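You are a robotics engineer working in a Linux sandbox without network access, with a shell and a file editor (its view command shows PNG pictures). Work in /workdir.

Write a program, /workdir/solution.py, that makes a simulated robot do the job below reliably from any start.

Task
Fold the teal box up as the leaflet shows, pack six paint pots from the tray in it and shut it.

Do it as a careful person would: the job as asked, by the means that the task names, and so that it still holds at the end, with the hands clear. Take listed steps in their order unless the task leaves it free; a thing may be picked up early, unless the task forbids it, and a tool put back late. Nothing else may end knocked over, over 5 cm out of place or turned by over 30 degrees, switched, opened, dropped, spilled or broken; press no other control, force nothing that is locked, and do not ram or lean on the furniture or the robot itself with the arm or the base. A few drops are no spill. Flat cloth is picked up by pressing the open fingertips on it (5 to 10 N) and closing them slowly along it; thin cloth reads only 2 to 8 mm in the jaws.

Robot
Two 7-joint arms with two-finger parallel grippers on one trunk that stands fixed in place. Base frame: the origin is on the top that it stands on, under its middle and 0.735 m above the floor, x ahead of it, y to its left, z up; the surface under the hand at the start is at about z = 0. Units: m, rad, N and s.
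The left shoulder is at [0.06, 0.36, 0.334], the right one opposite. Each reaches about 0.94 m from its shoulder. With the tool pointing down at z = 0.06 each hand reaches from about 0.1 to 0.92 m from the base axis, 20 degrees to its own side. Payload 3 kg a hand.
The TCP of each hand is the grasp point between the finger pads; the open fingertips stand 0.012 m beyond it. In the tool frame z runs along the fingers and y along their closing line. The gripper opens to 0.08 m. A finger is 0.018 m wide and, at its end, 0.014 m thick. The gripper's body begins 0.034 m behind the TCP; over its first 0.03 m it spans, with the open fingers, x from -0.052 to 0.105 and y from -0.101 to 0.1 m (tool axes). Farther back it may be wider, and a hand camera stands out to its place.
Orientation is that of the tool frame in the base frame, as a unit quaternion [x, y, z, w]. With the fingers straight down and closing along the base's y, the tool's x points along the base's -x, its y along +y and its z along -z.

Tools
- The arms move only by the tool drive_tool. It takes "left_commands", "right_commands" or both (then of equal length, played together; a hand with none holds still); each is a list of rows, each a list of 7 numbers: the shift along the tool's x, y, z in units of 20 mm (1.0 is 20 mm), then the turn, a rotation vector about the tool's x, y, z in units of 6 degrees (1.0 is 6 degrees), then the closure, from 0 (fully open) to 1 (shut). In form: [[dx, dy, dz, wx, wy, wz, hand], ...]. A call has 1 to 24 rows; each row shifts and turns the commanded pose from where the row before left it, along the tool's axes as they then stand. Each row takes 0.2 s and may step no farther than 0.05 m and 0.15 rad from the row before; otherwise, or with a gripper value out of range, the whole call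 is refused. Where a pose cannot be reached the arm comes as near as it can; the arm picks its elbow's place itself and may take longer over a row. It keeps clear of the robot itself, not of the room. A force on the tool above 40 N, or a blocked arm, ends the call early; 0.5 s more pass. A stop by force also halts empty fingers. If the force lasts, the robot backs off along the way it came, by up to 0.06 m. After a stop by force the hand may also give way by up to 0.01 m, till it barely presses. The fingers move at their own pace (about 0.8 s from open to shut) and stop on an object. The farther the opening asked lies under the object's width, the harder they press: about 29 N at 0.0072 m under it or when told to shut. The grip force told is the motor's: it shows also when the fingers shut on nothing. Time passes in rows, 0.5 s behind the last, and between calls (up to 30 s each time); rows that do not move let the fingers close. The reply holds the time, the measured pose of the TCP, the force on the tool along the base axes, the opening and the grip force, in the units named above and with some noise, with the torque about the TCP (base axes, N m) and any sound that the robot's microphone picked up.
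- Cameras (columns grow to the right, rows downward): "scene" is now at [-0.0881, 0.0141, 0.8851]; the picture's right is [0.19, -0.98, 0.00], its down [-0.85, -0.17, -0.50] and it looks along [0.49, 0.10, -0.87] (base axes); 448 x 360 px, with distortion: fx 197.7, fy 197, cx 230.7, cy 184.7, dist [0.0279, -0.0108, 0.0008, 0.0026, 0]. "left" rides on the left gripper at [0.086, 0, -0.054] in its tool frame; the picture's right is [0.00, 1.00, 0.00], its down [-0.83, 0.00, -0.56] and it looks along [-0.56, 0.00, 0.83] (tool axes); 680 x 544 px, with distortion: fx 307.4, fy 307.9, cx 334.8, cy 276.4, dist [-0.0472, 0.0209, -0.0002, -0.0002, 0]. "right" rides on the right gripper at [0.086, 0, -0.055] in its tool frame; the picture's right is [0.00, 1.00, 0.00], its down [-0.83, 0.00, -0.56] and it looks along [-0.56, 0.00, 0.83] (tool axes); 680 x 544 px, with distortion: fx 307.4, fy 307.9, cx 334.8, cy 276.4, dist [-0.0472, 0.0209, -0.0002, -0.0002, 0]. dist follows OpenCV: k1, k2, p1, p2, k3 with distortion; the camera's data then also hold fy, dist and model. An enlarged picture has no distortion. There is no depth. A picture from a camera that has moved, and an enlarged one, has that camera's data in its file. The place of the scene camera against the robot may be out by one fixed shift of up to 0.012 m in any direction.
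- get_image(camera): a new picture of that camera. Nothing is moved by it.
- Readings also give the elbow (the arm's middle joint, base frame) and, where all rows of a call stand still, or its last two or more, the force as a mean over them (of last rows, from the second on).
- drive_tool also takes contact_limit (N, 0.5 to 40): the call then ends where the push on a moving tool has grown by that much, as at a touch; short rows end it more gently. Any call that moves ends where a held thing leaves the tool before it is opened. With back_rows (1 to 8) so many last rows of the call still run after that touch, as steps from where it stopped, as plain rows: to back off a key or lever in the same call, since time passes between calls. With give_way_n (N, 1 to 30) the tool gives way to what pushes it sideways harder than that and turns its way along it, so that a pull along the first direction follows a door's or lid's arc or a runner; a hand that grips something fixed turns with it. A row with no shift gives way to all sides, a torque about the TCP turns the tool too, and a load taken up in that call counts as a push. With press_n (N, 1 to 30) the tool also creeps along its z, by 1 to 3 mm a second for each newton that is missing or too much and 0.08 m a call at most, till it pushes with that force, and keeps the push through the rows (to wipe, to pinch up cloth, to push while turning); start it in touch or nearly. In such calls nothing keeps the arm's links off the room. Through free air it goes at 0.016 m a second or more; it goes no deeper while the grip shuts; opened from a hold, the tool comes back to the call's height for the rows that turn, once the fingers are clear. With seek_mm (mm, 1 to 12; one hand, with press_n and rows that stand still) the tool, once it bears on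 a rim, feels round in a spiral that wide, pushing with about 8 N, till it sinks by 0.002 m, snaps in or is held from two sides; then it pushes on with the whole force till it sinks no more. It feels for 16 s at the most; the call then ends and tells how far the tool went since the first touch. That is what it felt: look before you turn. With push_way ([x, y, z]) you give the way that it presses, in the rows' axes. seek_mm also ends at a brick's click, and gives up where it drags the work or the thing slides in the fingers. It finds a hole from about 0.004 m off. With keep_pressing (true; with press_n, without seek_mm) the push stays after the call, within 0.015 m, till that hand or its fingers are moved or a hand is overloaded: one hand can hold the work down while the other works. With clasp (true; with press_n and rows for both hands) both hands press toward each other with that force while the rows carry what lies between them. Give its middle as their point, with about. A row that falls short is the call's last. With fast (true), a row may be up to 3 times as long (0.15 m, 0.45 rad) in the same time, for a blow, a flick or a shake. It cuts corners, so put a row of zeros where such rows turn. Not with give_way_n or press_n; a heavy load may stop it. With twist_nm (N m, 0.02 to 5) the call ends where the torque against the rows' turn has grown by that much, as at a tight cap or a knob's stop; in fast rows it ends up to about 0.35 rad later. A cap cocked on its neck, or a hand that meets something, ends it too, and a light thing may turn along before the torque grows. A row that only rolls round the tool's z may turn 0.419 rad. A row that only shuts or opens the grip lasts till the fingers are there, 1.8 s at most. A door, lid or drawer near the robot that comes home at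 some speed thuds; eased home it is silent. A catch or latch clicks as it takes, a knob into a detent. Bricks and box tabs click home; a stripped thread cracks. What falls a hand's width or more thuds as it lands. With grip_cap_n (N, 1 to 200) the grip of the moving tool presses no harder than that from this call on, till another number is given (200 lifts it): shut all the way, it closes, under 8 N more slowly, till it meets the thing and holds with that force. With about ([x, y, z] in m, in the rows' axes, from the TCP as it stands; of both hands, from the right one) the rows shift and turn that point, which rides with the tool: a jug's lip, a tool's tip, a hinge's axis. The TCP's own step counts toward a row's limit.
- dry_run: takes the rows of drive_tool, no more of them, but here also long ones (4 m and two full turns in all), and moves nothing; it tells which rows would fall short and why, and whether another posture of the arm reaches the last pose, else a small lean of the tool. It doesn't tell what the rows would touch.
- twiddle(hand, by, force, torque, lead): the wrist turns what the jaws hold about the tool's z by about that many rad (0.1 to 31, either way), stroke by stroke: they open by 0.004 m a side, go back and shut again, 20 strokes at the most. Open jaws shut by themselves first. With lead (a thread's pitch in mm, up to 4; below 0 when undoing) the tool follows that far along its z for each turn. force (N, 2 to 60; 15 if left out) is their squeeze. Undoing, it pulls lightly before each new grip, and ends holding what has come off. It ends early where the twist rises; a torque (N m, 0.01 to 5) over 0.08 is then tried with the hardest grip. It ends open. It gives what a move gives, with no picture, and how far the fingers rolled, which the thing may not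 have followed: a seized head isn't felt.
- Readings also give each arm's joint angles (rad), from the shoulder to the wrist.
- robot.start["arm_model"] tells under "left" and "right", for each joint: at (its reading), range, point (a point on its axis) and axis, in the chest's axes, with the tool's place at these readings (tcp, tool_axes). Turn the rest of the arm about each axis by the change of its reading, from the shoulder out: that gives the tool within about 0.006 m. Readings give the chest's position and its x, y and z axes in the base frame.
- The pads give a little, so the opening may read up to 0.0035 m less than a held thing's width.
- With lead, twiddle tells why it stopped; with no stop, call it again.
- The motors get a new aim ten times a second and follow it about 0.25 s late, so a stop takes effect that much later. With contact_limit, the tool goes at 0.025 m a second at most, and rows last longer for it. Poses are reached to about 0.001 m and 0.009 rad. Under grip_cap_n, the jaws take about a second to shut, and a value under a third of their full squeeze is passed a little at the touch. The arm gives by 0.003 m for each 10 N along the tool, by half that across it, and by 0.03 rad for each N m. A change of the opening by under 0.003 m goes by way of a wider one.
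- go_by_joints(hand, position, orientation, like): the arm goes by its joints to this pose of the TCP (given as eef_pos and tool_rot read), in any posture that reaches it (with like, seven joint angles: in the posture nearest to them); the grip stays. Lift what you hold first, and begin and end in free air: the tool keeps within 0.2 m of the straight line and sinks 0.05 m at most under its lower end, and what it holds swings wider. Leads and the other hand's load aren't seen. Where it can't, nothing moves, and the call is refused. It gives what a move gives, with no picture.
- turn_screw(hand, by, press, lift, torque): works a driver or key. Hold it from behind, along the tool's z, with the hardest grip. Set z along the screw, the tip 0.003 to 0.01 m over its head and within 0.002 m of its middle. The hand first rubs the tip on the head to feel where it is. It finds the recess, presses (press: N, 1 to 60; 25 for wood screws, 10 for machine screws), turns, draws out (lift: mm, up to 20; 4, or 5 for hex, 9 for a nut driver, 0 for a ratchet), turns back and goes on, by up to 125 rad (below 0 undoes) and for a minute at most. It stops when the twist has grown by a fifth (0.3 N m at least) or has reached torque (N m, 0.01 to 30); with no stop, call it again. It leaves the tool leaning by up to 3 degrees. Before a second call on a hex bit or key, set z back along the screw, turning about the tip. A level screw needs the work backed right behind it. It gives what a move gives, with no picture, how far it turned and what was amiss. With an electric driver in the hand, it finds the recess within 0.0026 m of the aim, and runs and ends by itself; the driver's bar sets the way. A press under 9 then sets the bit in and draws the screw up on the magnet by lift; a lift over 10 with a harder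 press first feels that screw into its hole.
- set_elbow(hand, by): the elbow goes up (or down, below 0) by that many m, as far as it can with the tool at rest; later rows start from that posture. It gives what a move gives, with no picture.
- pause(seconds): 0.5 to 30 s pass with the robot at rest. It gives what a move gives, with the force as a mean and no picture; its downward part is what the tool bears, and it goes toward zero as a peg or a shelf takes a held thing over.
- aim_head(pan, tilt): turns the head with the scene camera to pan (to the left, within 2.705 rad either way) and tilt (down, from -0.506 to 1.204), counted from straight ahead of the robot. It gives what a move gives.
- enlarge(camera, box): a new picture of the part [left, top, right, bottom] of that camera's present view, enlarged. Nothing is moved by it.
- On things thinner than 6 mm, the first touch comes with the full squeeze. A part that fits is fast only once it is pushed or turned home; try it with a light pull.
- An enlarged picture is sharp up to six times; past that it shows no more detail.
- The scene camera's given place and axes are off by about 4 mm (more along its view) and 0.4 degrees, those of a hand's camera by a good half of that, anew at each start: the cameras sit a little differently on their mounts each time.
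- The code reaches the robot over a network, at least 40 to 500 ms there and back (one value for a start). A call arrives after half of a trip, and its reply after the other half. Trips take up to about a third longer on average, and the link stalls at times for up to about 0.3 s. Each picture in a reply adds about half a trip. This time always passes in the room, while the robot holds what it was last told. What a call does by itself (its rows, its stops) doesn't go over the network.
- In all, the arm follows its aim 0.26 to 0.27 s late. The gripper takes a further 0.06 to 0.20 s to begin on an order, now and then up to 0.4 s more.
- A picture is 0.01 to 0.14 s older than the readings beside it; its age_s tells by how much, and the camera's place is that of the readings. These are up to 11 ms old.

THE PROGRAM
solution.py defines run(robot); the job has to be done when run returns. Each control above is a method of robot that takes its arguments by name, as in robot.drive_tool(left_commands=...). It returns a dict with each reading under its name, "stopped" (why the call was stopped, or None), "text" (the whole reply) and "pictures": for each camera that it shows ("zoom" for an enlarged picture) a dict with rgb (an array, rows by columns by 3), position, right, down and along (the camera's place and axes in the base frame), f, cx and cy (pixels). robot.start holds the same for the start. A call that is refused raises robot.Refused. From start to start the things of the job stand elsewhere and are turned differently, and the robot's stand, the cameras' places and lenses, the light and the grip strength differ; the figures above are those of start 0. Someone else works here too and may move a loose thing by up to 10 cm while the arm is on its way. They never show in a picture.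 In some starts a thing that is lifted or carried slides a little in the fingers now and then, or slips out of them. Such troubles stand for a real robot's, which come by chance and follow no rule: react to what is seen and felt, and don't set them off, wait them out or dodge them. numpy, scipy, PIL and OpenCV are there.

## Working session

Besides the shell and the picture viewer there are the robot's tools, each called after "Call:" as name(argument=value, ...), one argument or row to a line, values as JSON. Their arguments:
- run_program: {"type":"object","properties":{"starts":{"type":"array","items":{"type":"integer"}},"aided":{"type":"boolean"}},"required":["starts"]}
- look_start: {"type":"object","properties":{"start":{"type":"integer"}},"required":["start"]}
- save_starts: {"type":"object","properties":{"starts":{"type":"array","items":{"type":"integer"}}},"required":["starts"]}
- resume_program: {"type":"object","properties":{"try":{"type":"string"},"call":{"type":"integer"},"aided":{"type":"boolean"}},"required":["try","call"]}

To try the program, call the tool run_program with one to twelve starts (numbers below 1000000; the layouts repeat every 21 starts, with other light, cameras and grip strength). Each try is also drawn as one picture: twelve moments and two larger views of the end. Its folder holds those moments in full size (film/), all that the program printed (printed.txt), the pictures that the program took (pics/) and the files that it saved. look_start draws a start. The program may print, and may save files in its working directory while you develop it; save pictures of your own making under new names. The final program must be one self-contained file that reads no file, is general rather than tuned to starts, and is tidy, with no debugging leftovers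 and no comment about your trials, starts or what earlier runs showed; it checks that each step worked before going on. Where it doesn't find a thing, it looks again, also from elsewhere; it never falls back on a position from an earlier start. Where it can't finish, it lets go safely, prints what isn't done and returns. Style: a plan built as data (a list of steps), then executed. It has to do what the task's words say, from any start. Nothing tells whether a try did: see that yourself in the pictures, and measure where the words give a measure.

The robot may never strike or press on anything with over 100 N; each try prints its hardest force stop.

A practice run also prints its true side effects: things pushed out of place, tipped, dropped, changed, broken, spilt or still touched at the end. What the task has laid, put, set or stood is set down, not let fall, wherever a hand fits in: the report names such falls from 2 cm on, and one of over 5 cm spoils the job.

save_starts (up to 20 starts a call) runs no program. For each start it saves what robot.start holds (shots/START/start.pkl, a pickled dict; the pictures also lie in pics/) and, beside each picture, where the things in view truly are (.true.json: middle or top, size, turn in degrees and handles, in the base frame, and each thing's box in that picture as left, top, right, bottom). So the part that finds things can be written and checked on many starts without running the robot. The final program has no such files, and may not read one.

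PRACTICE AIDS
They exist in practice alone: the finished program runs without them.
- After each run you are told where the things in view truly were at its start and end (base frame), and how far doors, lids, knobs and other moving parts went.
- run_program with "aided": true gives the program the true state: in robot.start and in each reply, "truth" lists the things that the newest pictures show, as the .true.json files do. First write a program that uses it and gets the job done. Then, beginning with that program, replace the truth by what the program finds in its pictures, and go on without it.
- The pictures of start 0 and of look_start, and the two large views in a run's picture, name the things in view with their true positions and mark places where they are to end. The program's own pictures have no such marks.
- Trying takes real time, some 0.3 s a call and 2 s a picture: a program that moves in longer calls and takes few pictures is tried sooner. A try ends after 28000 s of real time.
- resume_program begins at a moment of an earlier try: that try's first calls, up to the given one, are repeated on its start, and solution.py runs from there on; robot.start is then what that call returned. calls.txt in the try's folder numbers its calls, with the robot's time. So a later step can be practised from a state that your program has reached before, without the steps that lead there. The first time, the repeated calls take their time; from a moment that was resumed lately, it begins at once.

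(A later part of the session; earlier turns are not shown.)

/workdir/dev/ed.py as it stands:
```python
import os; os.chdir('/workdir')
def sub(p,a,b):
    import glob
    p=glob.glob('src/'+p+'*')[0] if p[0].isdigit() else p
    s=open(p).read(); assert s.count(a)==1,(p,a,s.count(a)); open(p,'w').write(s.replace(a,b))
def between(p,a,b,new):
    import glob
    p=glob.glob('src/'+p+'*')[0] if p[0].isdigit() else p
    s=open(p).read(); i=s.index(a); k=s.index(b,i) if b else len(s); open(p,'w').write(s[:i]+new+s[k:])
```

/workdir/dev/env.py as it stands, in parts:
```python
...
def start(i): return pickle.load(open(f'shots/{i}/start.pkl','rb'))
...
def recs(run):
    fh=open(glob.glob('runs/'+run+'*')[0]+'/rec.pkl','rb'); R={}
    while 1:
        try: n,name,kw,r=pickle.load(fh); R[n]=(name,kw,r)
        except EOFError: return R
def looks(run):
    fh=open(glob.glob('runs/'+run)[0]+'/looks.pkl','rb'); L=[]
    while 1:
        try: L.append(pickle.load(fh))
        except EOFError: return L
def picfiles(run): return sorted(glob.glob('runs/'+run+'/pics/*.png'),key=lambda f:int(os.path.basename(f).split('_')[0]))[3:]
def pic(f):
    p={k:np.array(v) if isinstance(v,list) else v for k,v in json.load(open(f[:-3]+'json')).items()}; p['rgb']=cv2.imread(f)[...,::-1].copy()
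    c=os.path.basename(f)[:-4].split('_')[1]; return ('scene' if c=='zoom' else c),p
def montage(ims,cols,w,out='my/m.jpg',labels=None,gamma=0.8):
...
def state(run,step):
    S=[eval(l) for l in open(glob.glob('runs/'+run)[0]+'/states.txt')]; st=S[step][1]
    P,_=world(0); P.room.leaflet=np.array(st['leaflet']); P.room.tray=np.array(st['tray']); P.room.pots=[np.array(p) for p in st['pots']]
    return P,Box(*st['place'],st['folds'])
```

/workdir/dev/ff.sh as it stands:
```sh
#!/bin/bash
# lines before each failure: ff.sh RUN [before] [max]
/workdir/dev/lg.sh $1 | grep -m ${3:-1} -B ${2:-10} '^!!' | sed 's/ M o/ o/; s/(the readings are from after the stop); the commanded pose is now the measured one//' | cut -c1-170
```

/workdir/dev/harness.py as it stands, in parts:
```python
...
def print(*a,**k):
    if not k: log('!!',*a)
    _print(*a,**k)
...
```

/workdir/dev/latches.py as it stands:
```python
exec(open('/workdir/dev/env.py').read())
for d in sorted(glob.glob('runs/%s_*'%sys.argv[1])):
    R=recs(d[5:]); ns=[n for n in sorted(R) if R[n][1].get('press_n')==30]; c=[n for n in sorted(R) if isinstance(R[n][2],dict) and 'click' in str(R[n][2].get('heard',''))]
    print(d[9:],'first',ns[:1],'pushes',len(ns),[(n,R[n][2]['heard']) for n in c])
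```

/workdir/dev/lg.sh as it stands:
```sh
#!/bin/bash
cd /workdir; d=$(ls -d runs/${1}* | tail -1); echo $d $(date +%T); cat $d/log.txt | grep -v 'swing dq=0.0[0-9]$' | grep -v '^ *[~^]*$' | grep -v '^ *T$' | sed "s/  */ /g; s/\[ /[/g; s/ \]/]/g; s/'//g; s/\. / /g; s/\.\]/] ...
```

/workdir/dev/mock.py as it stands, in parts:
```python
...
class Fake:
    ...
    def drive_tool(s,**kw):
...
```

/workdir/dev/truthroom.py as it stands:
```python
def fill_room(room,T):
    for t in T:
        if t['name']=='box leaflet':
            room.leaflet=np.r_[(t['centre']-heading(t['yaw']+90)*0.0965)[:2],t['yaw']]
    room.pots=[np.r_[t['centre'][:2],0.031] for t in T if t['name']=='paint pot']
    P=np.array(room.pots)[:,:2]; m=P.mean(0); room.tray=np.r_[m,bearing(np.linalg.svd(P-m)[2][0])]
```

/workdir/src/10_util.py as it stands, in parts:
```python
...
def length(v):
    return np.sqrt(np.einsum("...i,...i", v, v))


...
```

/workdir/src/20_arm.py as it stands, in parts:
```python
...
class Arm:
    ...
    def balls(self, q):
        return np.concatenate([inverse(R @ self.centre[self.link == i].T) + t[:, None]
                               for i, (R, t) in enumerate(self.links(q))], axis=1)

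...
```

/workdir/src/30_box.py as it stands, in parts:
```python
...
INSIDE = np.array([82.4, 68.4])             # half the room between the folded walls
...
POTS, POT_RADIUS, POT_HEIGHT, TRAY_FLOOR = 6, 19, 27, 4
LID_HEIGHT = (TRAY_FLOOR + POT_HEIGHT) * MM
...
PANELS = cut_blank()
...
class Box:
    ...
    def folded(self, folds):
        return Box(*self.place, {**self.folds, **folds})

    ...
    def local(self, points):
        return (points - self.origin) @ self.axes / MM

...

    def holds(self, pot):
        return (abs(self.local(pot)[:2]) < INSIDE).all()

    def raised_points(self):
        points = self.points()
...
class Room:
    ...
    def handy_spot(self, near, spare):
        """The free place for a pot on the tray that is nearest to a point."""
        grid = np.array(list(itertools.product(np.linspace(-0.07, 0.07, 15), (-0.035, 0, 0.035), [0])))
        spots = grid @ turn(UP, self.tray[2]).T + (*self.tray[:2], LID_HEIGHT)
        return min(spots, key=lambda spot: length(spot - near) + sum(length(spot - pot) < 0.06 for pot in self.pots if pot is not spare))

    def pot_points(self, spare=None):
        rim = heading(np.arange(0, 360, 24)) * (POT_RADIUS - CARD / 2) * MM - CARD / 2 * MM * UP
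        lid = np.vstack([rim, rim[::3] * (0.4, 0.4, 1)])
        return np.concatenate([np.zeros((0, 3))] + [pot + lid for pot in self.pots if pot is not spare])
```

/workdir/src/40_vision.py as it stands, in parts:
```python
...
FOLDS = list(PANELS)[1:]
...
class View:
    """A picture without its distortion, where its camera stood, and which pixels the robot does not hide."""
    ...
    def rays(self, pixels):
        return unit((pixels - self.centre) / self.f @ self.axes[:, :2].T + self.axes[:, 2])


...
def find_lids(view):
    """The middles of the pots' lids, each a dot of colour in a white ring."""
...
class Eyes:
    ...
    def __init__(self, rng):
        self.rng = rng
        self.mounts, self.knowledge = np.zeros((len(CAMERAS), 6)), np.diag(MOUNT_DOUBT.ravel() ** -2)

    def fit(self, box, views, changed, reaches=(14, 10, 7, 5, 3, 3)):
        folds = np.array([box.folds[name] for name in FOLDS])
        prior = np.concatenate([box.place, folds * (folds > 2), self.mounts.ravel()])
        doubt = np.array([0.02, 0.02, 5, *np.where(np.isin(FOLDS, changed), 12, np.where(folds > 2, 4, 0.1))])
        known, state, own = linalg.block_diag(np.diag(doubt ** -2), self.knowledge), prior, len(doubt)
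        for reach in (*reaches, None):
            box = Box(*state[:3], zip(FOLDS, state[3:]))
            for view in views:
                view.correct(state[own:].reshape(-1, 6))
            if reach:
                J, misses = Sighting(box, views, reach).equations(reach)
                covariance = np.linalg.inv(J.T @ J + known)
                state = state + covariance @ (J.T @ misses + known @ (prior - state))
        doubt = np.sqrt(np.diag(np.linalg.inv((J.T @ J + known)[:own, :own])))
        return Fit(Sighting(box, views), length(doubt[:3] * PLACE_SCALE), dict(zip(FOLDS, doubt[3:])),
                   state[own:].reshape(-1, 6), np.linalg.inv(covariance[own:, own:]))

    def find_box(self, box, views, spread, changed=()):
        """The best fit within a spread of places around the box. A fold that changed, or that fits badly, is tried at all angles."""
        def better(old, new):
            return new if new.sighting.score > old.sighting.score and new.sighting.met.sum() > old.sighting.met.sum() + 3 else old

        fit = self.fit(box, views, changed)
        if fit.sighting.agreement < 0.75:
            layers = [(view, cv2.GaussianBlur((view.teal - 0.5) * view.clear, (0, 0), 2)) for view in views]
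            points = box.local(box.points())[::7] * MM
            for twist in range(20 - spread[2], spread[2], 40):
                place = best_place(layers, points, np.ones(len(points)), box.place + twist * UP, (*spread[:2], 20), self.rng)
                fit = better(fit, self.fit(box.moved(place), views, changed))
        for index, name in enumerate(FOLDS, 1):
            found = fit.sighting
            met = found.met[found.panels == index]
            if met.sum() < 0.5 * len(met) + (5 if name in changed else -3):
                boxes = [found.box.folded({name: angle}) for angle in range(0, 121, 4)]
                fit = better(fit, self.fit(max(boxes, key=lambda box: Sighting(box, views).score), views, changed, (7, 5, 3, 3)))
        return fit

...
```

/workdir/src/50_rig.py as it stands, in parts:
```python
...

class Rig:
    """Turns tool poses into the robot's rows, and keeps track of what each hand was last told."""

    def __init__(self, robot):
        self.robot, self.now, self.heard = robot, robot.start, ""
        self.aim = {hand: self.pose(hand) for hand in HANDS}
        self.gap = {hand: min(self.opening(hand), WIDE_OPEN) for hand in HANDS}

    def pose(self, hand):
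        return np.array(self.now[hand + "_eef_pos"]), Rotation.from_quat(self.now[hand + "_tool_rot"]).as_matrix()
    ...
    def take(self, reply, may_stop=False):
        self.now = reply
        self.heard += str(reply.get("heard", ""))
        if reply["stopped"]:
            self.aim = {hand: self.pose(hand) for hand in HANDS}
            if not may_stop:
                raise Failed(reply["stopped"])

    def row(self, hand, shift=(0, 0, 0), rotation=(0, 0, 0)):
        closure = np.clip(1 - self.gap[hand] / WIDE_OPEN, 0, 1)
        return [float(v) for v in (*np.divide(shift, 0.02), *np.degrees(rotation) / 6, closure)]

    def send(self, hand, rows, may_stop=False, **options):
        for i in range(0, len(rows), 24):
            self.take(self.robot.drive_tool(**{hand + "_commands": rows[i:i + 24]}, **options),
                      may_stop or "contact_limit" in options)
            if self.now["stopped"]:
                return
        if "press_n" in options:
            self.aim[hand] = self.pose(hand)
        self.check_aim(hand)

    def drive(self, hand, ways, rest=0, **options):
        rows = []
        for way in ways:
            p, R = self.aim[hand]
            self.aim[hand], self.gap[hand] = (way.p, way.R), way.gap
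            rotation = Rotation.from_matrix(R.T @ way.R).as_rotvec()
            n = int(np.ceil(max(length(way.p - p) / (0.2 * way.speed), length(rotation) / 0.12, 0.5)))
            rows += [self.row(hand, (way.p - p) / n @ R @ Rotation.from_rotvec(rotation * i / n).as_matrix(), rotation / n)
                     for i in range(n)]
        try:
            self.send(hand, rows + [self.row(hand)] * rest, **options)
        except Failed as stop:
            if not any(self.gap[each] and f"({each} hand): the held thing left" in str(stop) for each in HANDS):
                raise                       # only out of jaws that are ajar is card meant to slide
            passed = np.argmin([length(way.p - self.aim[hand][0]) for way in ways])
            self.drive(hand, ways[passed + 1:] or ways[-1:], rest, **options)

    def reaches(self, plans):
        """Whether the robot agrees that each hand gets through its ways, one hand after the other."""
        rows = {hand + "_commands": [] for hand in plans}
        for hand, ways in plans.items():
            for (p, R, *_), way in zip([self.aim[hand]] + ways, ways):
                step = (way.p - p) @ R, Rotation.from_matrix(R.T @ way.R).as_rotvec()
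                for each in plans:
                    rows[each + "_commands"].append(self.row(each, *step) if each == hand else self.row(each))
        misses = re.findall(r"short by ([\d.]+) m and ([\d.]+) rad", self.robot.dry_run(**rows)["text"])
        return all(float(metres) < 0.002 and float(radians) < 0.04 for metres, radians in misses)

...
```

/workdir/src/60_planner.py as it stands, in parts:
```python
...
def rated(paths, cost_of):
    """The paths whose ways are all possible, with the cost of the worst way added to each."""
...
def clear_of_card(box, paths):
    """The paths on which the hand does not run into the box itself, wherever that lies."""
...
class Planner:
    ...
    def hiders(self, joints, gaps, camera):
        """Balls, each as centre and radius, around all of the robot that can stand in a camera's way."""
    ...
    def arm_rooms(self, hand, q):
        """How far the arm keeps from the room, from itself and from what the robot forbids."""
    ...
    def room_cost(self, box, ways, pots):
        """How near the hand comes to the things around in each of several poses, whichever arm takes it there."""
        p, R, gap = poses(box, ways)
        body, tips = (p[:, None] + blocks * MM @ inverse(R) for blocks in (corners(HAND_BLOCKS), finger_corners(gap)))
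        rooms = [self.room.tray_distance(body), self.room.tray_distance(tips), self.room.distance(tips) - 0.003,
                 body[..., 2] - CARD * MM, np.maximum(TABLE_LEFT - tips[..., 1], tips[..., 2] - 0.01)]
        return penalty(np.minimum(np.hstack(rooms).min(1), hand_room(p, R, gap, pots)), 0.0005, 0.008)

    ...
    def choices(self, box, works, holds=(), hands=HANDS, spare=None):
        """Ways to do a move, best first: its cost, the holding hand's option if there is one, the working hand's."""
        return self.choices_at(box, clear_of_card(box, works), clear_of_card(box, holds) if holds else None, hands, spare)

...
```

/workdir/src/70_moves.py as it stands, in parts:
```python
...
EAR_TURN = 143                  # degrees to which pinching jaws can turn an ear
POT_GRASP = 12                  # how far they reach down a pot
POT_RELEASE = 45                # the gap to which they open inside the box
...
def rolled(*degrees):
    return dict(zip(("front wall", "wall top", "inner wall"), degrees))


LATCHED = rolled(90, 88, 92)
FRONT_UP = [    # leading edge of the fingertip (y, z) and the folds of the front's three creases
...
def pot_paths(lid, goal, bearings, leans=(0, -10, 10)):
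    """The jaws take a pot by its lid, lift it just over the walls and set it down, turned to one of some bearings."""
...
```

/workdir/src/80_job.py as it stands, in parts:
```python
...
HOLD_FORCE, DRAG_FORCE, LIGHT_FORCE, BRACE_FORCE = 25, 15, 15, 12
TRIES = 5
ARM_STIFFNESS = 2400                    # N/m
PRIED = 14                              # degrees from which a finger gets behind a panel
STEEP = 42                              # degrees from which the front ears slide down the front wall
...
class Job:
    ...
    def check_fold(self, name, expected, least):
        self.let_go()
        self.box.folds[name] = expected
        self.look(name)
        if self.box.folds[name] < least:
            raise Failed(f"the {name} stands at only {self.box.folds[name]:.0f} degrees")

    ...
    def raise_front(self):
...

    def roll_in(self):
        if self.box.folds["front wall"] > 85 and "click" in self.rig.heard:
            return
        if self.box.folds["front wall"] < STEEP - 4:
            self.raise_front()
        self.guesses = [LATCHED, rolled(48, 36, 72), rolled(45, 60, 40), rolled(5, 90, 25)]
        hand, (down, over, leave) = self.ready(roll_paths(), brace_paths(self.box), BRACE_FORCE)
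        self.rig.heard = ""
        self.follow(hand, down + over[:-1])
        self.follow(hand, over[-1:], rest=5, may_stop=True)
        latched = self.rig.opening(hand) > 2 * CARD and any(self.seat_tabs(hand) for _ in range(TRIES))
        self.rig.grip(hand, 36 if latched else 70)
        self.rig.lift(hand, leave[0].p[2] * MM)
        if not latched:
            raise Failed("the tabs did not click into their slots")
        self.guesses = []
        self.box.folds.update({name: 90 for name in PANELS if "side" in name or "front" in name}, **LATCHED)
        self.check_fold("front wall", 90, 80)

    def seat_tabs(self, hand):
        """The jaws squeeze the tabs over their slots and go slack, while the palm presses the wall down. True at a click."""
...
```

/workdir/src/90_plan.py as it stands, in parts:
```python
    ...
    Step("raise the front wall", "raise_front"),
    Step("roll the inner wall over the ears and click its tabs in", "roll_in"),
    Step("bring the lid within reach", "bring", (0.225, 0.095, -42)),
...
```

```bash
cd /workdir && dev/lg.sh 092_start74 | grep -B6 -A6 '^!!' | cut -c1-150; echo; dev/lg.sh 092_start76 | grep -B5 -A3 '^!! Trying to pack' | cut -c1-150
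```

```text
 opt l c0.57 p[-269 -265] cam-50 lean[-0 -0] gap38
707 t1221 l [-269.1 -265 95.7] F [-0.1 0.2 0] M o60.2 h0
 V709 a0.89 n142 d1.5 [372 117 -0] e[0.9 0.2 0] 
 pots True [[-241, -327], [-270, -266], [-28, 36], [-5, -1], [-28, -38], [-49, 0]] [0.2 0.6 0.4 0.7 1.1 1.5]
711 t1226 l [-269.4 -266.4 29.7] F [0.9 -0.6 -0.7] M o60.2 h1
712 t1227 l [-269.3 -266.4 29.8] F [-0.1 0.3 -0] M o0.0 h-0
!! Trying to pack pot 5: the jaws do not hold the pot
713 t1230 l [-269 -267 160] F [-0.5 -0.8 -0.2] M o0.0 h0
 V720 a0.92 n374 d0.7 [372 117 -0] e[0.7 0.3 -0] 
 pots True [[-185, -241], [-240, -326], [-50, 0], [-28, -39], [-28, 36], [-5, -2]] [0.9 1.7 0.5 0.9 0.4 0.5]
 pots True [[-185, -241], [-240, -326], [-50, 0], [-28, -39], [-28, 36], [-5, -2]] [0.9 1.6 0.6 0.9 0.4 0.5]
 opt l c0.26 p[-185 -241] cam30 lean[-0 -0] gap38
728 t1252 l [-185 -241.5 95.7] F [-0 0 -0] M o60.2 h0

822 t1434 r [3.1 -281.2 94.7] F [-0 -0.1 -0.2] M o59.7 h0
 V826 a0.90 n371 d0.6 [296 150 -6] e[0.8 0.5 0.1] WT=91(+6) 
 pots True [[-63, -311], [2, -286], [-51, 2], [-29, 36], [-153, -273], [-128, -336]] [0.7 0.5 0.7 1.5 1.9 1.1]
828 t1439 r [3 -281.3 30.8] F [-0.8 -0.1 -0.5] M o59.7 h0
829 t1441 r [3.1 -281.4 30.8] F [0 0.1 -0.2] M o0.1 h-0
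!! Trying to pack pot 3: the jaws do not hold the pot
830 t1442 l [79.4 181.9 174.9] F [-0 0.2 -0.1] M o69.9 h-0
831 t1444 r [3.4 -282.3 158.7] F [0.3 -1.3 0.6] M o0.1 h-0
 V840 a0.91 n258 d0.7 [296 150 -6] e[0.8 0.4 0] WT=91(+6) 
--
854 t1480 l [-63.7 -250.9 31.2] F [0 0.1 -0] M o36.6 h-0
855 t1481 l [-62.6 -251.5 92.8] F [0.3 -0.7 -0.9] M o36.6 h0
856 t1485 l [-4.6 -0.5 96.1] F [-0.5 0.3 -0.5] M o36.6 h1
 V859 a0.86 n186 d0.8 [296 151 -6] e[1 0.9 -0.1] WT=91(+6) 
860 t1488 l [-8.2 -0.7 77.7] F [-0 0.3 -0.7] M o36.6 h1 stopped in row 3 (left hand): the arm was blocked (arm near the robots body); the commanded po
!! Trying to pack pot 3: stopped in row 3 (left hand): the arm was blocked (arm near the robots body); the commanded pose is now the measured one
861 t1489 l [-9 -0.7 95.4] F [0.1 0.2 -0.1] M o36.6 h1
862 t1492 l [-64.3 -251.1 94.9] F [0.7 0.8 -0.8] M o36.6 h-1
863 t1496 l [-63.8 -251.6 31.2] F [0.6 0.5 1.4] M o36.6 h0
```

```bash
cd /workdir && sed -n 1,105p src/40_vision.py; python3 - <<'E'
exec(open('/workdir/dev/env.py').read())
P,b=state('092_start77',25)
pot=[p for p in P.room.pots if not b.holds(p)][0]; handy=P.room.handy_spot(b.origin,pot)
for leans in [(0,),(14,-14),(27,-27),(38,-38),(46,-46)]:
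    C=list(P.choices(b,pot_paths(b.local(pot),b.local(handy),range(0,360,90),leans),spare=pot))
    print(leans,[(o.hand[0],round(c,2),np.round(np.min(P.arm_rooms(o.hand,o.q),axis=1),3)) for c,o in C[:2]])
R=recs('092_start77'); print(R[806][2]['text'].split('\n')[-2:])
L=[l for l in looks('092_start77') if l['call']==786][0]; F=picfiles('092_start77'); i=L['views'][-1][1]
c,p=pic(F[i+1]); print(F[i+1]); montage([p['rgb']],1,480)
E
```

```text
# ---------------------------------------------------------------- seeing

CAMERAS = ("scene", "left", "right")
FOLDS = list(PANELS)[1:]
MOUNT_DOUBT = np.array([(7, 7, 9, 7, 7, 7)] + [(2.3, 2.3, 3.5, 4, 4, 4)] * 2) / 1000       # shift and turn, m and rad
EDGE_DOUBT = 2.5                # pixels; generous, since neighbours on one edge err alike


class View:
    """A picture without its distortion, where its camera stood, and which pixels the robot does not hide."""

    def __init__(self, camera, picture, mounts, balls):
        self.camera, self.f, self.centre = CAMERAS.index(camera), picture["f"], np.array([picture["cx"], picture["cy"]])
        self.told = np.array(picture["position"]), np.column_stack([picture[axis] for axis in ("right", "down", "along")])
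        self.correct(mounts)
        rgb = np.asarray(picture["rgb"], np.float32)
        clear = np.ones(rgb.shape[:2], np.float32)
        if picture.get("dist") is not None:
            lens, plain = (np.array([[self.f, 0, self.centre[0]], [0, fy, self.centre[1]], [0, 0, 1]]) for fy in (picture["fy"], self.f))
            rgb, clear = (cv2.undistort(image, lens, np.array(picture["dist"]), None, plain) for image in (rgb, clear))
        self.rgb = rgb
        rays = self.rays(np.stack(np.meshgrid(*(np.arange(1.5, size, 4) for size in clear.shape[::-1])), -1))
        toward = balls[:, :3] - self.position
        hidden = (rays @ toward.T > np.sqrt(np.maximum(length(toward) ** 2 - balls[:, 3] ** 2, 0))).any(-1)
        clear = (clear > 0.99) & (cv2.resize(hidden.astype(np.float32), clear.shape[::-1]) < 0.5)
        self.clear = ndimage.binary_erosion(clear, iterations=3).astype(np.float32)
        red, green, blue = cv2.split(cv2.GaussianBlur(rgb, (0, 0), 0.7))
        self.greener = green - red
        tint = self.greener / (green + red + 12) * (blue < 1.5 * green) * (blue > 0.55 * green)
        level = np.percentile(np.append(tint[tint > 0.16], np.full(500, 0.3)), 25)      # depends on the camera's colour cast
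        self.teal = np.clip(10 * (tint - np.float32(level)) + 1.8, 0, 1)

    def pale(self):
        """Above zero where the picture is white or grey, below where it is wood or teal."""
        red, _, blue = cv2.split(cv2.GaussianBlur(self.rgb, (0, 0), 1))
        warmth = (red - blue) / (red + blue + 12)
        table = self.pixels(np.array(list(itertools.product(np.linspace(0.1, 0.45, 20), np.linspace(-0.3, 0.45, 40), [0]))))[None]
        wood = np.median(sample(warmth, table)[sample(self.clear * (1 - self.teal), table) > 0.99])
        return (np.clip((wood - warmth) / 0.1, 0, 1) * (1 - self.teal) - 0.5) * self.clear

    def shows(self, points):
        return sample(self.clear, self.pixels(points)[None])[0] > 0.99

    def frame(self, points):
        """The part of the picture to enlarge for some points, as left, top, right and bottom."""
        pixels, size = self.pixels(points), np.array(self.clear.shape[::-1])
        half = size / 2 * np.clip(((np.ptp(pixels, axis=0) + 16) / size).max(), 0.17, 1)
        middle = np.clip((pixels.min(0) + pixels.max(0)) / 2, half, size - half)
        return [int(edge) for edge in (*middle - half, *middle + half)]

    def correct(self, mounts):
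        (position, axes), mount = self.told, mounts[self.camera]
        self.position, self.axes = position + axes @ mount[:3], axes @ Rotation.from_rotvec(mount[3:]).as_matrix()

    def pixels(self, points):
        local = (points - self.position) @ self.axes
        return self.centre + self.f * local[..., :2] / np.maximum(local[..., 2:], 1e-3)

    def rays(self, pixels):
        return unit((pixels - self.centre) / self.f @ self.axes[:, :2].T + self.axes[:, 2])


def sample(image, pixels):
    """The values of an image at a table of pixels; zero outside it."""
    return cv2.remap(image, pixels.astype(np.float32), None, cv2.INTER_LINEAR)


def gathered(layers, points, weights, places):
    """What a weighted pattern of points gathers from some (view, image) layers, at each of several places on the table."""
    cloud = points @ inverse(turn(UP, places[:, 2])) + (places * (1, 1, 0))[:, None]
    return sum(sample(image, view.pixels(cloud)) for view, image in layers) @ weights


def best_place(layers, points, weights, middle, spread, rng):
    step = np.array([0.02, 0.02, 6])
    places = middle + spread * rng.uniform(-1, 1, (int(np.clip(4 * np.prod(spread / step), 500, 20000)), 3))
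    for shrink in 0.6 ** np.arange(7):
        places = places[np.argsort(-gathered(layers, points, weights, places))[:60]]
        places = np.vstack([places, np.tile(places, (8, 1)) + rng.normal(0, 0.6 * shrink * step, (480, 3))])
    return places[0]


def plate(middle, *halves):
    """The pattern of a pale rectangle: points just inside its outline, which count for it, and just outside."""
    margins, ring = np.array([-25, -10, -3, 3, 10, 25]), along_outline(SQUARE[:, :2], 0.2)
    points = [middle + ring @ (halves + margin * MM * unit(halves)) for margin in margins]
    return np.concatenate(points), np.repeat(-np.sign(margins), len(ring)) * 2 / len(margins) / len(ring)


SHEET = np.array([0, LEAFLET_SLANT, LEAFLET_SIZE[2]]) / 2
PLATES = {"leaflet": plate(SHEET, SHEET, LEAFLET_SIZE * X / 2), "tray": plate(TRAY_SIZE * UP / 2, TRAY_SIZE * X / 2, TRAY_SIZE * Y / 2)}


def find_lids(view):
    """The middles of the pots' lids, each a dot of colour in a white ring."""
    grid = np.stack(np.meshgrid(*(np.arange(*TABLE_CORNERS[::2, i], MM) for i in (0, 1)), LID_HEIGHT), -1)[:, :, 0]
    white = np.log(sample(cv2.GaussianBlur(view.rgb, (0, 0), 0.6).min(2), view.pixels(grid)) + 8)

    def around(radius, count):
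        shifts = np.rint(radius * heading(np.arange(count) * 360 / count)[:, :2]).astype(int)
        return np.sort([np.roll(white, shift, (0, 1)) for shift in shifts], axis=0)

    ring, dot = around(15.3, 16), np.concatenate([around(9, 12), around(4, 4)])
(0,) []
(14, -14) []
(27, -27) [('l', np.float64(3.04), array([0.024, 0.296, 0.17 , 0.013])), ('l', np.float64(3.18), array([0.037, 0.298, 0.174, 0.008]))]
(38, -38) []
(46, -46) []
['chest axes: [[1.0, 0.0, 0.0], [0.0, 1.0, 0.0], [0.0, 0.0, 1.0]]', 'head pan, tilt: [0.3, 1.1]']
runs/092_start77/pics/833_left.png
```

View /workdir/my/m.jpg

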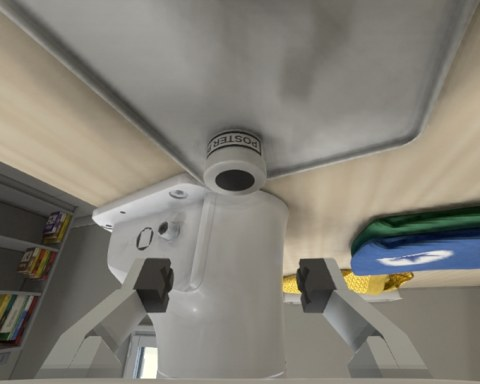

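```bash
cd /workdir && sed -n 105,122p src/40_vision.py; sed -n 1,31p src/20_arm.py; python3 - <<'E'
exec(open('/workdir/dev/env.py').read())
P,b=state('092_start77',25)
pot=[p for p in P.room.pots if not b.holds(p)][0]; handy=P.room.handy_spot(b.origin,pot)
for lean in (27,32,36,40):
    W=pot_paths(b.local(pot),b.local(handy),range(0,360,90),(lean,-lean)); W1=clear_of_card(b,W); pts=P.room.pot_points(pot); W2=rated(W1,lambda w:P.room_cost(b,w,pts))
    C=list(P.choices(b,W,spare=pot))
    print(lean,len(W),len(W1),len(W2),[(o.hand[0],round(c,2),np.round(np.min(P.arm_rooms(o.hand,o.q),axis=1),3)) for c,o in C[:2]])
R=recs('092_start77'); print([l for l in R[806][2]['text'].split('\n') if 'reach' in l])
L=[l for l in looks('092_start77') if l['call']==786][0]; F=picfiles('092_start77'); _,i,q,g=L['views'][-1]
c,p=pic(F[i+1]); v=View(c,p,L['mounts'],P.hiders(q,g,c))
import inspect
src=open('src/40_vision.py').read(); src=src[src.index('def find_lids'):]; src=src[:src.index('\n\n\n')]
body=src.replace('\n    return','\n    globals().update(LOC=locals()); return'); exec(body); print(find_lids(v))
G=LOC['grid']; k=np.unravel_index(length(G-pot).argmin(),G.shape[:2]); sl=(slice(k[0]-3,k[0]+4),slice(k[1]-3,k[1]+4))
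for n,x in LOC.items():
    if isinstance(x,np.ndarray) and x.shape==G.shape[:2]: print(n,x[sl].max())
E
```

```text
    ring, dot = around(15.3, 16), np.concatenate([around(9, 12), around(4, 4)])
    likeness = (ring[3] - dot.max(0) - np.ptp(dot, axis=0) / 2) * sample(view.clear, view.pixels(grid))
    rim = cv2.GaussianBlur(around(13.5, 32).mean(0) - around(10.5, 32).mean(0), (0, 0), 1)
    labels, count = ndimage.label(ndimage.binary_dilation(likeness > 0.25, iterations=4))
    return [np.average(grid[labels == i], axis=0, weights=np.exp(20 * rim[labels == i])) for i in range(1, count + 1)]


def distinct(lids):
    return [lid for i, lid in enumerate(lids) if all(length(lid - other) > 0.025 for other in lids[:i])]


def slabs():
    """Each panel as the planes around it, with which of them are teal, and as points on its edges, with their directions."""
    planes, teal, edges = [], [], []
    for index, (name, panel) in enumerate(PANELS.items()):
        starts, ends = panel.outline, np.roll(panel.outline, -1, 0)
        outward = np.cross(unit(ends - starts), UP)
        outward *= np.sign(np.sum(outward * (starts - starts.mean(0)), 1))[:, None]


# ---------------------------------------------------------------- shape and kinematics of the arms

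TIP, FINGER_WIDTH, FINGER_THICKNESS, WIDE_OPEN = 12.3, 18, 14, 80
HAND_BLOCKS = np.array([                    # opposite corners in the tool frame
    [(-19, -101, -50), (19, 101, -34)], [(-28, -102, -100), (28, 102, -50)], [(-52, -18, -80), (-26, 18, -43)],
    [(73, -22, -84), (111, 22, -46)], [(0, -15, -110), (100, 15, -76)], [(-42, -42, -300), (42, 42, -100)]], float)
HAND_BALLS = np.array(                      # centre and radius in the tool frame
    [[0, y, -67, 33] for y in (-74, -37, 0, 37, 74)]
    + [[-33, 0, -62, 25], [92, 0, -65, 27], [58, 0, -90, 20], [0, -60, -128, 30], [0, 60, -128, 30],
       [0, 0, -125, 46], [0, 0, -165, 47], [0, 0, -207, 49], [0, 0, -250, 49]]) * MM
FINGER_BALLS = [(7, 5, 13), (10, -8, 14), (14, -20, 16), (15, -32, 18)]       # outward from the pad, along the tool, radius


def finger_blocks(gap):
    pad = gap / 2
    one = np.array([[(-9, pad, -5), (9, pad + 14, TIP)], [(-10, pad, -15), (10, pad + 19, -5)],
                    [(-10, pad, -34), (10, pad + 25, -15)]])
    return np.sort(np.concatenate([one, one * (1, -1, 1)]), axis=1)


def corners(blocks):
    return np.array([c for low, high in blocks for c in itertools.product(*zip(low, high))])


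def finger_corners(gaps):
    shut = corners(finger_blocks(0))
    return shut + gaps[:, None, None] * (corners(finger_blocks(1)) - shut)


27 288 288 192 [('l', np.float64(3.04), array([0.024, 0.296, 0.17 , 0.013])), ('l', np.float64(3.18), array([0.037, 0.298, 0.174, 0.008]))]
32 288 288 138 []
36 288 288 0 []
40 288 288 0 []
["left hand out of reach, approached as far as the arm can: row 3 (row 3: the arm would meet the robot's body; short by 0.007 m and 0.0 rad)"]
[]
likeness 0.0
rim 0.9993497
labels 0
white 3.3915806
```

```bash
cd /workdir && dev/ff.sh 092_start78 7 | cut -c1-120; dev/ff.sh 092_start79 8 | cut -c1-120; dev/ff.sh 092_start44 9 2 | cut -c1-120;  dev/ff.sh 092_start76 9 1 | cut -c1-120; python3 dev/pries.py 092 | cut -c1-170; python3 dev/latches.py 092 | cut -c1-200
```

```text
314 t481 r [-36.8 -165.3 99.9] F [0.1 -0 0.2] o0.0 h-0
315 t482 l [84.3 116.5 96.8] F [0.1 0.2 -0.1] o56.4 h0
 V319 a0.76 n274 d0.5 [355 199 -2] e[0.1 -1.4 -0.1] 
320 t485 r [-36.6 -164.7 18.1] F [0.1 0.3 -0.1] o0.0 h0
321 t486 r [-36.4 -164.6 14.9] F [-3 -5.9 17.9] o0.0 h0
322 t488 l [84.7 116.3 40.1] F [-0.7 -0.5 0.1] o56.4 h26
323 t489 l [84.5 116.3 40.4] F [0.2 0 -0.3] o3.0 h26 stopped in row 1 (right hand): the force on the tool passed its lim
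!! Trying to turn in the right back ear: stopped in row 1 (right hand): the force on the tool passed its limit at 40 N 
 opt r c0.02 p[-48 -73] cam-90 lean[-0 -0] gap0
 opt l c0.50 p[84 61] cam90 lean[-0 15] gap78
634 t1077 r [-48.3 -73.7 151.8] F [-0 0.1 0.2] o0.0 h-0
635 t1079 l [83.7 117.4 97.1] F [0.1 0 0.1] o78.1 h0
 V639 a0.88 n346 d0.6 [367 117 -0] e[0.6 0.8 0.1] 
640 t1082 r [-47.1 -72.9 69.8] F [0.2 0.2 -0.9] o0.0 h0
641 t1084 r [-47.2 -71.8 66.3] F [-3 -3.8 17.2] o0.0 h-0
642 t1088 l [83.3 40.9 42.3] F [1.4 1.2 -1.1] o10.8 h5 stopped in row 16 (right hand): the force on the tool passed its 
!! Trying to crease the right back ear: stopped in row 16 (right hand): the force on the tool passed its limit at 40 N 
 V171 a0.91 n153 d0.6 [324 300 21] e[-0.7 -1.2 0] 
 opt r c0.23 p[25 -30] cam-131 lean[-15 -13] gap0
 opt l c0.84 p[156 52] cam-90 lean[-0 15] gap0
175 t314 r [25.1 -30.4 102.4] F [0.2 -0.2 -0] o0.0 h-0
 V179 a0.90 n221 d0.6 [325 300 22] e[0.6 -1.9 0.3] 
180 t319 r [24.8 -30 20.2] F [0.2 -0.2 -0.8] o0.0 h-1
181 t320 r [25.4 -29.3 17.2] F [-3.4 -3.1 14] o0.0 h0
182 t323 l [156.4 52.1 18.8] F [0.7 -0.2 -0.2] o0.1 h25
183 t325 l [155.7 51.8 14.3] F [-1 0.2 2.4] o0.2 h25 stopped in row 6 (left hand): the force on the tool passed its limi
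!! Trying to fold up the right side: stopped in row 6 (left hand): the force on the tool passed its limit at 40 N 
--
205 t363 r [45.6 -65.6 22] F [-3.6 -3 11.3] o79.1 h0
206 t367 l [154.8 52.8 17.4] F [0 -0 0] o0.1 h3
207 t369 l [155.9 52.2 15.1] F [-0.2 0.2 -0.1] o0.1 h3
208 t370 l [155.9 52.2 15.1] F [-0 -0.1 -0] o0.1 h3
209 t372 l [155.8 52 14.2] F [-0.1 -0.2 0.5] o0.1 h4
210 t374 l [142.3 53.5 14.6] F [3.4 1.4 0.3] o0.1 h3
211 t378 l [139 51.6 97.7] F [-0.1 0.1 -0.3] o0.1 h3
212 t380 r [46 -64.5 110.4] F [0 0 -1] o79.7 h-0
 V215 a0.88 n294 d0.5 [322 299 23] e[0.5 -1.6 0.2] RS=-0 
!! Trying to fold up the right side: the right side stands at only -0 degrees
 V243 a0.91 n203 d0.5 [304 298 -10] e[0.2 -1.5 0.1] 
244 t426 r [10.4 -36.2 19.9] F [-0.3 -0.1 1] o0.0 h0
245 t427 r [10.6 -34.6 15.5] F [-0.2 -5.4 13.8] o0.0 h-0
246 t430 l [154.5 54.7 19.8] F [0.2 -0.1 -0] o0.2 h25
247 t432 l [155.1 55.1 15.9] F [-0.2 0.1 0.2] o0.2 h25
248 t435 l [144 58.2 17.8] F [9.8 3.3 -0.2] o0.2 h24
249 t438 l [137.8 54.5 98.6] F [-0.1 0.2 -0.1] o0.2 h23
250 t440 r [11.7 -35.9 89] F [-0.2 0.2 -0.2] o0.0 h1
 V253 a0.92 n204 d0.5 [303 301 -9] e[0.3 -1.5 0.2] RS=1 
!! Trying to fold up the right side: the right side stands at only 1 degrees
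lean 0 26 z [12.6 13.  13.  13.2 13.5] touch z [] bite z [12.5 12.8 13.  13.5 15.5] F [ 8. 13. 15. 17. 20.]
lean 15 45 z [14.1 14.3 14.4 14.6 14.8] touch z [] bite z [14.2 14.7 15.  15.4 16.8] F [ 3. 10. 12. 14. 18.]
lean 28 4 z [15.6 15.7 15.8 15.8 15.9] touch z [] bite z [15.5 15.9 16.6 17.4 17.8] F [10. 11. 12. 13. 16.]
FLAP [22, 23, 23, 23, 23, 24, 24, 25, 25, 25, 26, 26]
IW [14, 15, 16, 16, 18, 18, 19, 19, 19, 20, 21, 21]
LLW [7, 21, 21, 22, 22, 22, 23, 23, 23, 24, 24, 24, 27]
LS [21, 21, 22, 22, 22, 22, 22, 23, 23, 23, 24, 25]
RLW [20, 21, 21, 21, 22, 22, 22, 22, 22, 23, 23, 24]
RS [0, 1, 21, 22, 22, 22, 22, 22, 23, 23, 23, 23, 24, 24]
RS 0 44 l 15 e0.5 z14.2 fz0.5 > z14.6 in13.5 F3/0
LLW 7 63 l 27 e1.1 z15.8 fz0.1 > z15.5 in9.3 F16/2
RS 1 76 l 27 e0.3 z15.9 fz0.2 > z17.8 in11.1 F10/-0
start44 first [429] pushes 5 [(434, 'click, click')]
start59 first [390] pushes 5 [(395, 'click, click')]
start60 first [416] pushes 5 [(421, 'click, click')]
start63 first [397] pushes 5 [(402, 'click, click')]
start74 first [374] pushes 5 [(379, 'click, click')]
start75 first [415] pushes 5 [(420, 'click, click')]
start76 first [492] pushes 5 [(497, 'click, click')]
start77 first [384] pushes 20 [(431, 'click, click')]
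start78 first [417] pushes 5 [(422, 'click, click')]
start79 first [443] pushes 5 [(448, 'click, click')]
start85 first [393] pushes 2 [(394, 'click, click')]
start88 first [403] pushes 2 [(404, 'click, click')]
```

```bash
cd /workdir && python3 - <<'E'
exec(open('/workdir/dev/env.py').read())
import collections
Z=[];S=collections.Counter()
for d in sorted(glob.glob('runs/08[5-9]_*')+glob.glob('runs/09[0-2]_*')):
    if not os.path.exists(d+'/rec.pkl'): continue
    R=recs(os.path.basename(d))
    for n,(name,kw,r) in R.items():
        if not isinstance(r,dict): continue
        if r.get('heard'): S[str(r['heard'])[:30]]+=1
        if r.get('stopped') and 'left the tool' in r['stopped']: print(d[5:],n,r['stopped'][:34],round(r['left_opening']*1e3),round(r['right_opening']*1e3))
        if 'contact_limit' in kw:
            h='left' if 'left_commands' in kw else 'right'; z=r[h+'_eef_pos'][2]*1e3; Z.append(z)
            if z>33: print('high',d[5:],n,z,r['stopped'] and r['stopped'][:60])
print(len(Z),np.percentile(Z,[0,10,50,90,100]),S)
E
```

```text
high 089_start45 815 33.5 stopped in row 6 (left hand): the force on the tool changed 
high 089_start48 700 33.5 stopped in row 6 (left hand): the force on the tool changed 
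089_start54 443 stopped in row 7 (right hand): the 41 24
089_start54 447 stopped in row 12 (right hand): th 50 17
091_start44 896 stopped in row 1 (left hand): the  34 0
high 091_start61 816 34.7 stopped in row 5 (left hand): the force on the tool changed 
091_start74 768 stopped in row 2 (left hand): the  33 0
092_start44 873 stopped in row 1 (left hand): the  33 0
092_start44 875 stopped in row 3 (left hand): the  33 0
high 092_start60 691 34.4 stopped in row 5 (left hand): the force on the tool changed 
092_start63 387 stopped in row 10 (right hand): th 40 24
092_start77 374 stopped in row 10 (right hand): th 41 24
092_start77 927 stopped in row 2 (left hand): the  32 0
high 092_start79 716 37.6 stopped in row 3 (right hand): the force on the tool changed
199 [28.9 29.7 30.3 31.1 37.6] Counter({'click, click': 38, 'thud': 1})
```

```bash
cd /workdir && python3 - <<'E'
exec(open('/workdir/dev/env.py').read())
for d in sorted(glob.glob('runs/089_*')+glob.glob('runs/09[0-2]_*')):
    if not os.path.exists(d+'/rec.pkl'): continue
    R=recs(os.path.basename(d)); out=[]
    for n,(name,kw,r) in R.items():
        if not isinstance(r,dict): continue
        if 'contact_limit' in kw:
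            h='left' if 'left_commands' in kw else 'right'; seq=[]
            for m in range(n-7,n):
                q=R[m][2]
                if isinstance(q,dict) and h+'_eef_pos' in q and q.get('truth'):
                    p=np.array(q[h+'_eef_pos']); T=[t for t in q['truth'] if t['name']=='paint pot' and length(t['centre']-p)<0.035]
                    if T: seq.append(np.round((T[0]['centre']-p)*1e3).astype(int).tolist()+[T[0]['tilt']])
            if seq and np.ptp(np.array(seq),axis=0).max()>2.5: out.append((n,seq[0],seq[-1]))
    if out: print(d[5:],out)
E
```

```text
089_start42 [(755, [2, -4, -13, 0], [2, 3, -13, 0]), (798, [3, 3, -12, 0], [-4, -1, -13, 0])]
089_start44 [(654, [0, -4, -13, 0], [2, 4, -13, 0]), (693, [3, 4, -12, 0], [-5, -1, -13, 0])]
089_start45 [(686, [1, -4, -12, 0], [2, 4, -13, 0]), (815, [1, 0, -13, 0], [-1, 0, -17, 1])]
089_start48 [(700, [3, -2, -14, 0], [2, 4, -17, 3]), (727, [2, 1, -12, 0], [-3, 0, -13, 0]), (780, [-2, -4, -13, 0], [1, 4, -12, 0]), (806, [-2, -4, -14, 0], [3, 2, -15, 0])]
089_start52 [(819, [1, -3, -15, 0], [-4, -1, -15, 0]), (929, [-2, -4, -12, 0], [-1, 4, -13, 0])]
089_start54 [(743, [1, -1, -14, 0], [1, 2, -14, 0])]
089_start56 [(730, [2, 0, -14, 0], [-2, 0, -14, 0]), (790, [-2, -3, -13, 0], [1, 3, -14, 0]), (816, [-3, -2, -13, 0], [4, 2, -13, 0]), (846, [-3, -8, -12, 0], [-9, 0, -13, 0])]
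091_start44 [(676, [0, -2, -13, 0], [1, 3, -14, 0]), (785, [4, 1, -13, 0], [-2, 3, -14, 0])]
091_start47 [(931, [-1, 4, -12, 0], [-3, 2, -12, 0]), (959, [3, 2, -13, 0], [0, 4, -13, 0]), (985, [-1, 0, -12, 0], [1, 1, -15, 1])]
091_start55 [(776, [-2, -2, -13, 0], [2, -3, -13, 0]), (834, [3, -2, -12, 0], [-4, -1, -13, 0])]
091_start59 [(713, [-2, -4, -13, 0], [-4, -1, -13, 1])]
091_start61 [(709, [0, 0, -12, 0], [1, 1, -15, 3]), (816, [-1, 0, -12, 0], [2, 1, -18, 3])]
091_start66 [(723, [1, -5, -15, 0], [2, 4, -14, 0]), (755, [0, -5, -13, 0], [-5, -2, -14, 0])]
091_start70 [(863, [-2, -3, -12, 0], [0, 3, -12, 0])]
091_start74 [(736, [-2, -4, -13, 0], [1, -4, -14, 0])]
092_start44 [(708, [-1, -5, -14, 0], [2, 5, -14, 0]), (741, [3, -1, -13, 0], [-3, -1, -14, 0])]
092_start60 [(664, [3, 1, -13, 0], [1, 3, -13, 0]), (691, [0, -1, -12, 0], [-1, 0, -18, 1]), (796, [-2, -5, -14, 0], [1, -5, -14, 0])]
092_start75 [(704, [2, -2, -13, 0], [1, 3, -14, 0]), (840, [-2, -4, -13, 0], [1, -3, -13, 0])]
092_start76 [(895, [-3, -2, -14, 0], [-3, 3, -14, 0])]
092_start77 [(656, [0, 0, -13, 0], [0, 1, -15, 3]), (766, [-3, -3, -13, 0], [4, 2, -14, 0]), (870, [-4, -9, -11, 0], [-10, 0, -11, 0])]
092_start79 [(716, [1, 1, -13, 0], [0, 1, -21, 1]), (808, [-3, 1, -13, 0], [1, 3, -13, 0])]
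```

```bash
cd /workdir && python3 - <<'E'
exec(open('/workdir/dev/ed.py').read())
sub('40','''        hidden = (rays @ toward.T > np.sqrt(np.maximum(length(toward) ** 2 - balls[:, 3] ** 2, 0))).any(-1)
''','''        along, tangent = rays @ toward.T, np.sqrt(np.maximum(length(toward) ** 2 - balls[:, 3] ** 2, 0))
        met_at = self.position[2] + rays[..., 2:] * (along - np.sqrt(np.maximum(along ** 2 - tangent ** 2, 0)))
        hidden = ((along > tangent) & (met_at > LID_HEIGHT)).any(-1)
''')
sub('40','''        self.rng = rng
        self.mounts, self.knowledge''','''        self.rng, self.locked = rng, []         # the folds that cannot change any more
        self.mounts, self.knowledge''')
sub('40','''        doubt = np.array([0.02, 0.02, 5, *np.where(np.isin(FOLDS, changed), 12, np.where(folds > 2, 4, 0.1))])
''','''        loose = (folds > 2) & ~np.isin(FOLDS, self.locked)
        doubt = np.array([0.02, 0.02, 5, *np.where(np.isin(FOLDS, changed), 12, np.where(loose, 4, 0.1))])
''')
sub('40','''            if met.sum() < 0.5''','''            if name not in self.locked and met.sum() < 0.5''')
sub('80','''        self.box.folds.update({name: 90 for name in PANELS if "side" in name or "front" in name}, **LATCHED)
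        self.check_fold("front wall", 90, 80)
''','''        self.box.folds.update(LATCHED)
        self.check_fold("front wall", 90, 85)
''')
between('80','    def roll_in(self):','        self.guesses = [LATCHED','''    def latch(self):
        if self.box.folds["front wall"] < STEEP - 4:
            self.raise_front()
        if self.box.folds["front wall"] < 85 or "click" not in self.rig.heard:
            self.roll_in()
        self.box, self.eyes.locked = self.box.folded(LATCHED), list(LATCHED)

    def roll_in(self):
''')
sub('90','"roll_in"','"latch"')
sub('70','LATCHED = rolled(90, 88, 92)','LATCHED = {**{name: 89.5 for name in PANELS if "side" in name or "front ear" in name}, **rolled(89.5, 88, 92.5)}')
sub('70','POT_GRASP = 12 ','POT_GRASP = 15 ')
sub('80','TRIES = 5\n','TRIES = 7\n')
sub('80','any(self.seat_tabs(hand) for _ in range(TRIES))','any(self.seat_tabs(hand) for _ in range(5))')
sub('30','''    def holds(self, pot):
        return (abs(self.local(pot)[:2]) < INSIDE).all()
''','''    def holds(self, pot):
        """Whether a pot stands inside, leaving room along the walls for the wings and the flap."""
        return (abs(self.local(pot)[:2]) < INSIDE - POT_RADIUS - 5).all()
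''')
between('50','    def drive(self','        try:\n            self.send(hand, rows + ','''    def rows(self, hand, start, way, count):
        """So many equal rows from one pose to another."""
        (p, R), rotation = start[:2], Rotation.from_matrix(start[1].T @ way.R).as_rotvec() / count
        return [self.row(hand, (way.p - p) / count @ R @ Rotation.from_rotvec(rotation * i).as_matrix(), rotation)
                for i in range(count)]

    def drive(self, hand, ways, rest=0, **options):
        rows = []
        for way in ways:
            p, R = self.aim[hand]
            self.aim[hand], self.gap[hand] = (way.p, way.R), way.gap
            steps = length(way.p - p) / (0.2 * way.speed), Rotation.from_matrix(R.T @ way.R).magnitude() / 0.12
            rows += self.rows(hand, (p, R), way, int(np.ceil(max(*steps, 0.5))))
''')
between('50','        rows = {hand + "_commands": [] for hand in plans}','        misses = re.findall','''        rows, parts = {hand + "_commands": [] for hand in plans}, min(MOST_ROWS // sum(map(len, plans.values())), 3)
        for hand, ways in plans.items():
            own = [row for start, way in zip([self.aim[hand]] + ways, ways) for row in self.rows(hand, start, way, parts)]
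            for each in plans:
                rows[each + "_commands"] += own if each == hand else [self.row(each)] * len(own)
''')
sub('50','''        for i in range(0, len(rows), 24):
            self.take(self.robot.drive_tool(**{hand + "_commands": rows[i:i + 24]}, **options),''','''        for i in range(0, len(rows), MOST_ROWS):
            self.take(self.robot.drive_tool(**{hand + "_commands": rows[i:i + MOST_ROWS]}, **options),''')
sub('50','''
class Rig:''','''
MOST_ROWS = 24


class Rig:''')
E
python3 - <<'E'
exec(open('/workdir/dev/env.py').read())
P,b=state('092_start77',25)
pot=[p for p in P.room.pots if not b.holds(p)][0]; handy=P.room.handy_spot(b.origin,pot)
for lean in (20,24,27,30):
    W=pot_paths(b.local(pot),b.local(handy),range(0,360,90),(lean,-lean))
    C=list(P.choices(b,W,spare=pot))
    print(lean,[(o.hand[0],round(c,2),np.round(np.min(P.arm_rooms(o.hand,o.q),axis=1),3)) for c,o in C[:2]])
L=[l for l in looks('092_start77') if l['call']==786][0]; F=picfiles('092_start77'); _,i,q,g=L['views'][-1]
c,p=pic(F[i+1]); t=time.time(); v=View(c,p,L['mounts'],P.hiders(q,g,c)); print(time.time()-t,find_lids(v),pot)
E
ls dev
```

```text
20 []
24 []
27 []
30 []
0.05673098564147949 [array([ 0.113, -0.248,  0.031])] [ 0.114 -0.246  0.031]
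all.py
base.py
e1.py
e10.py
e2.py
e3.py
e4.py
e5.py
e6.py
e7.py
e8.py
e9.py
ed.py
env.py
ff.sh
fronts.py
full.py
go.sh
harness.py
harness_old.py
kin.py
last.py
latch.py
latches.py
lg.sh
lib1.py
lidgeo.py
mk.py
mock.py
mockall.sh
mont.py
old_ear.txt
pries.py
shut.py
shutplan.py
st.sh
t1.py
t10.py
t11.py
t12.py
t13.py
t14.py
t15.py
t16.py
t17.py
t18.py
t19.py
t2.py
t20.py
t21.py
t3.py
t4.py
t5.py
t6.py
t7.py
t8.py
t9.py
truthroom.py
v1.py
v10.py
v2.py
v3.py
v4.py
v5.py
v6.py
v7.py
v8.py
v9.py
vt.py
x.py
x_shut.py
```

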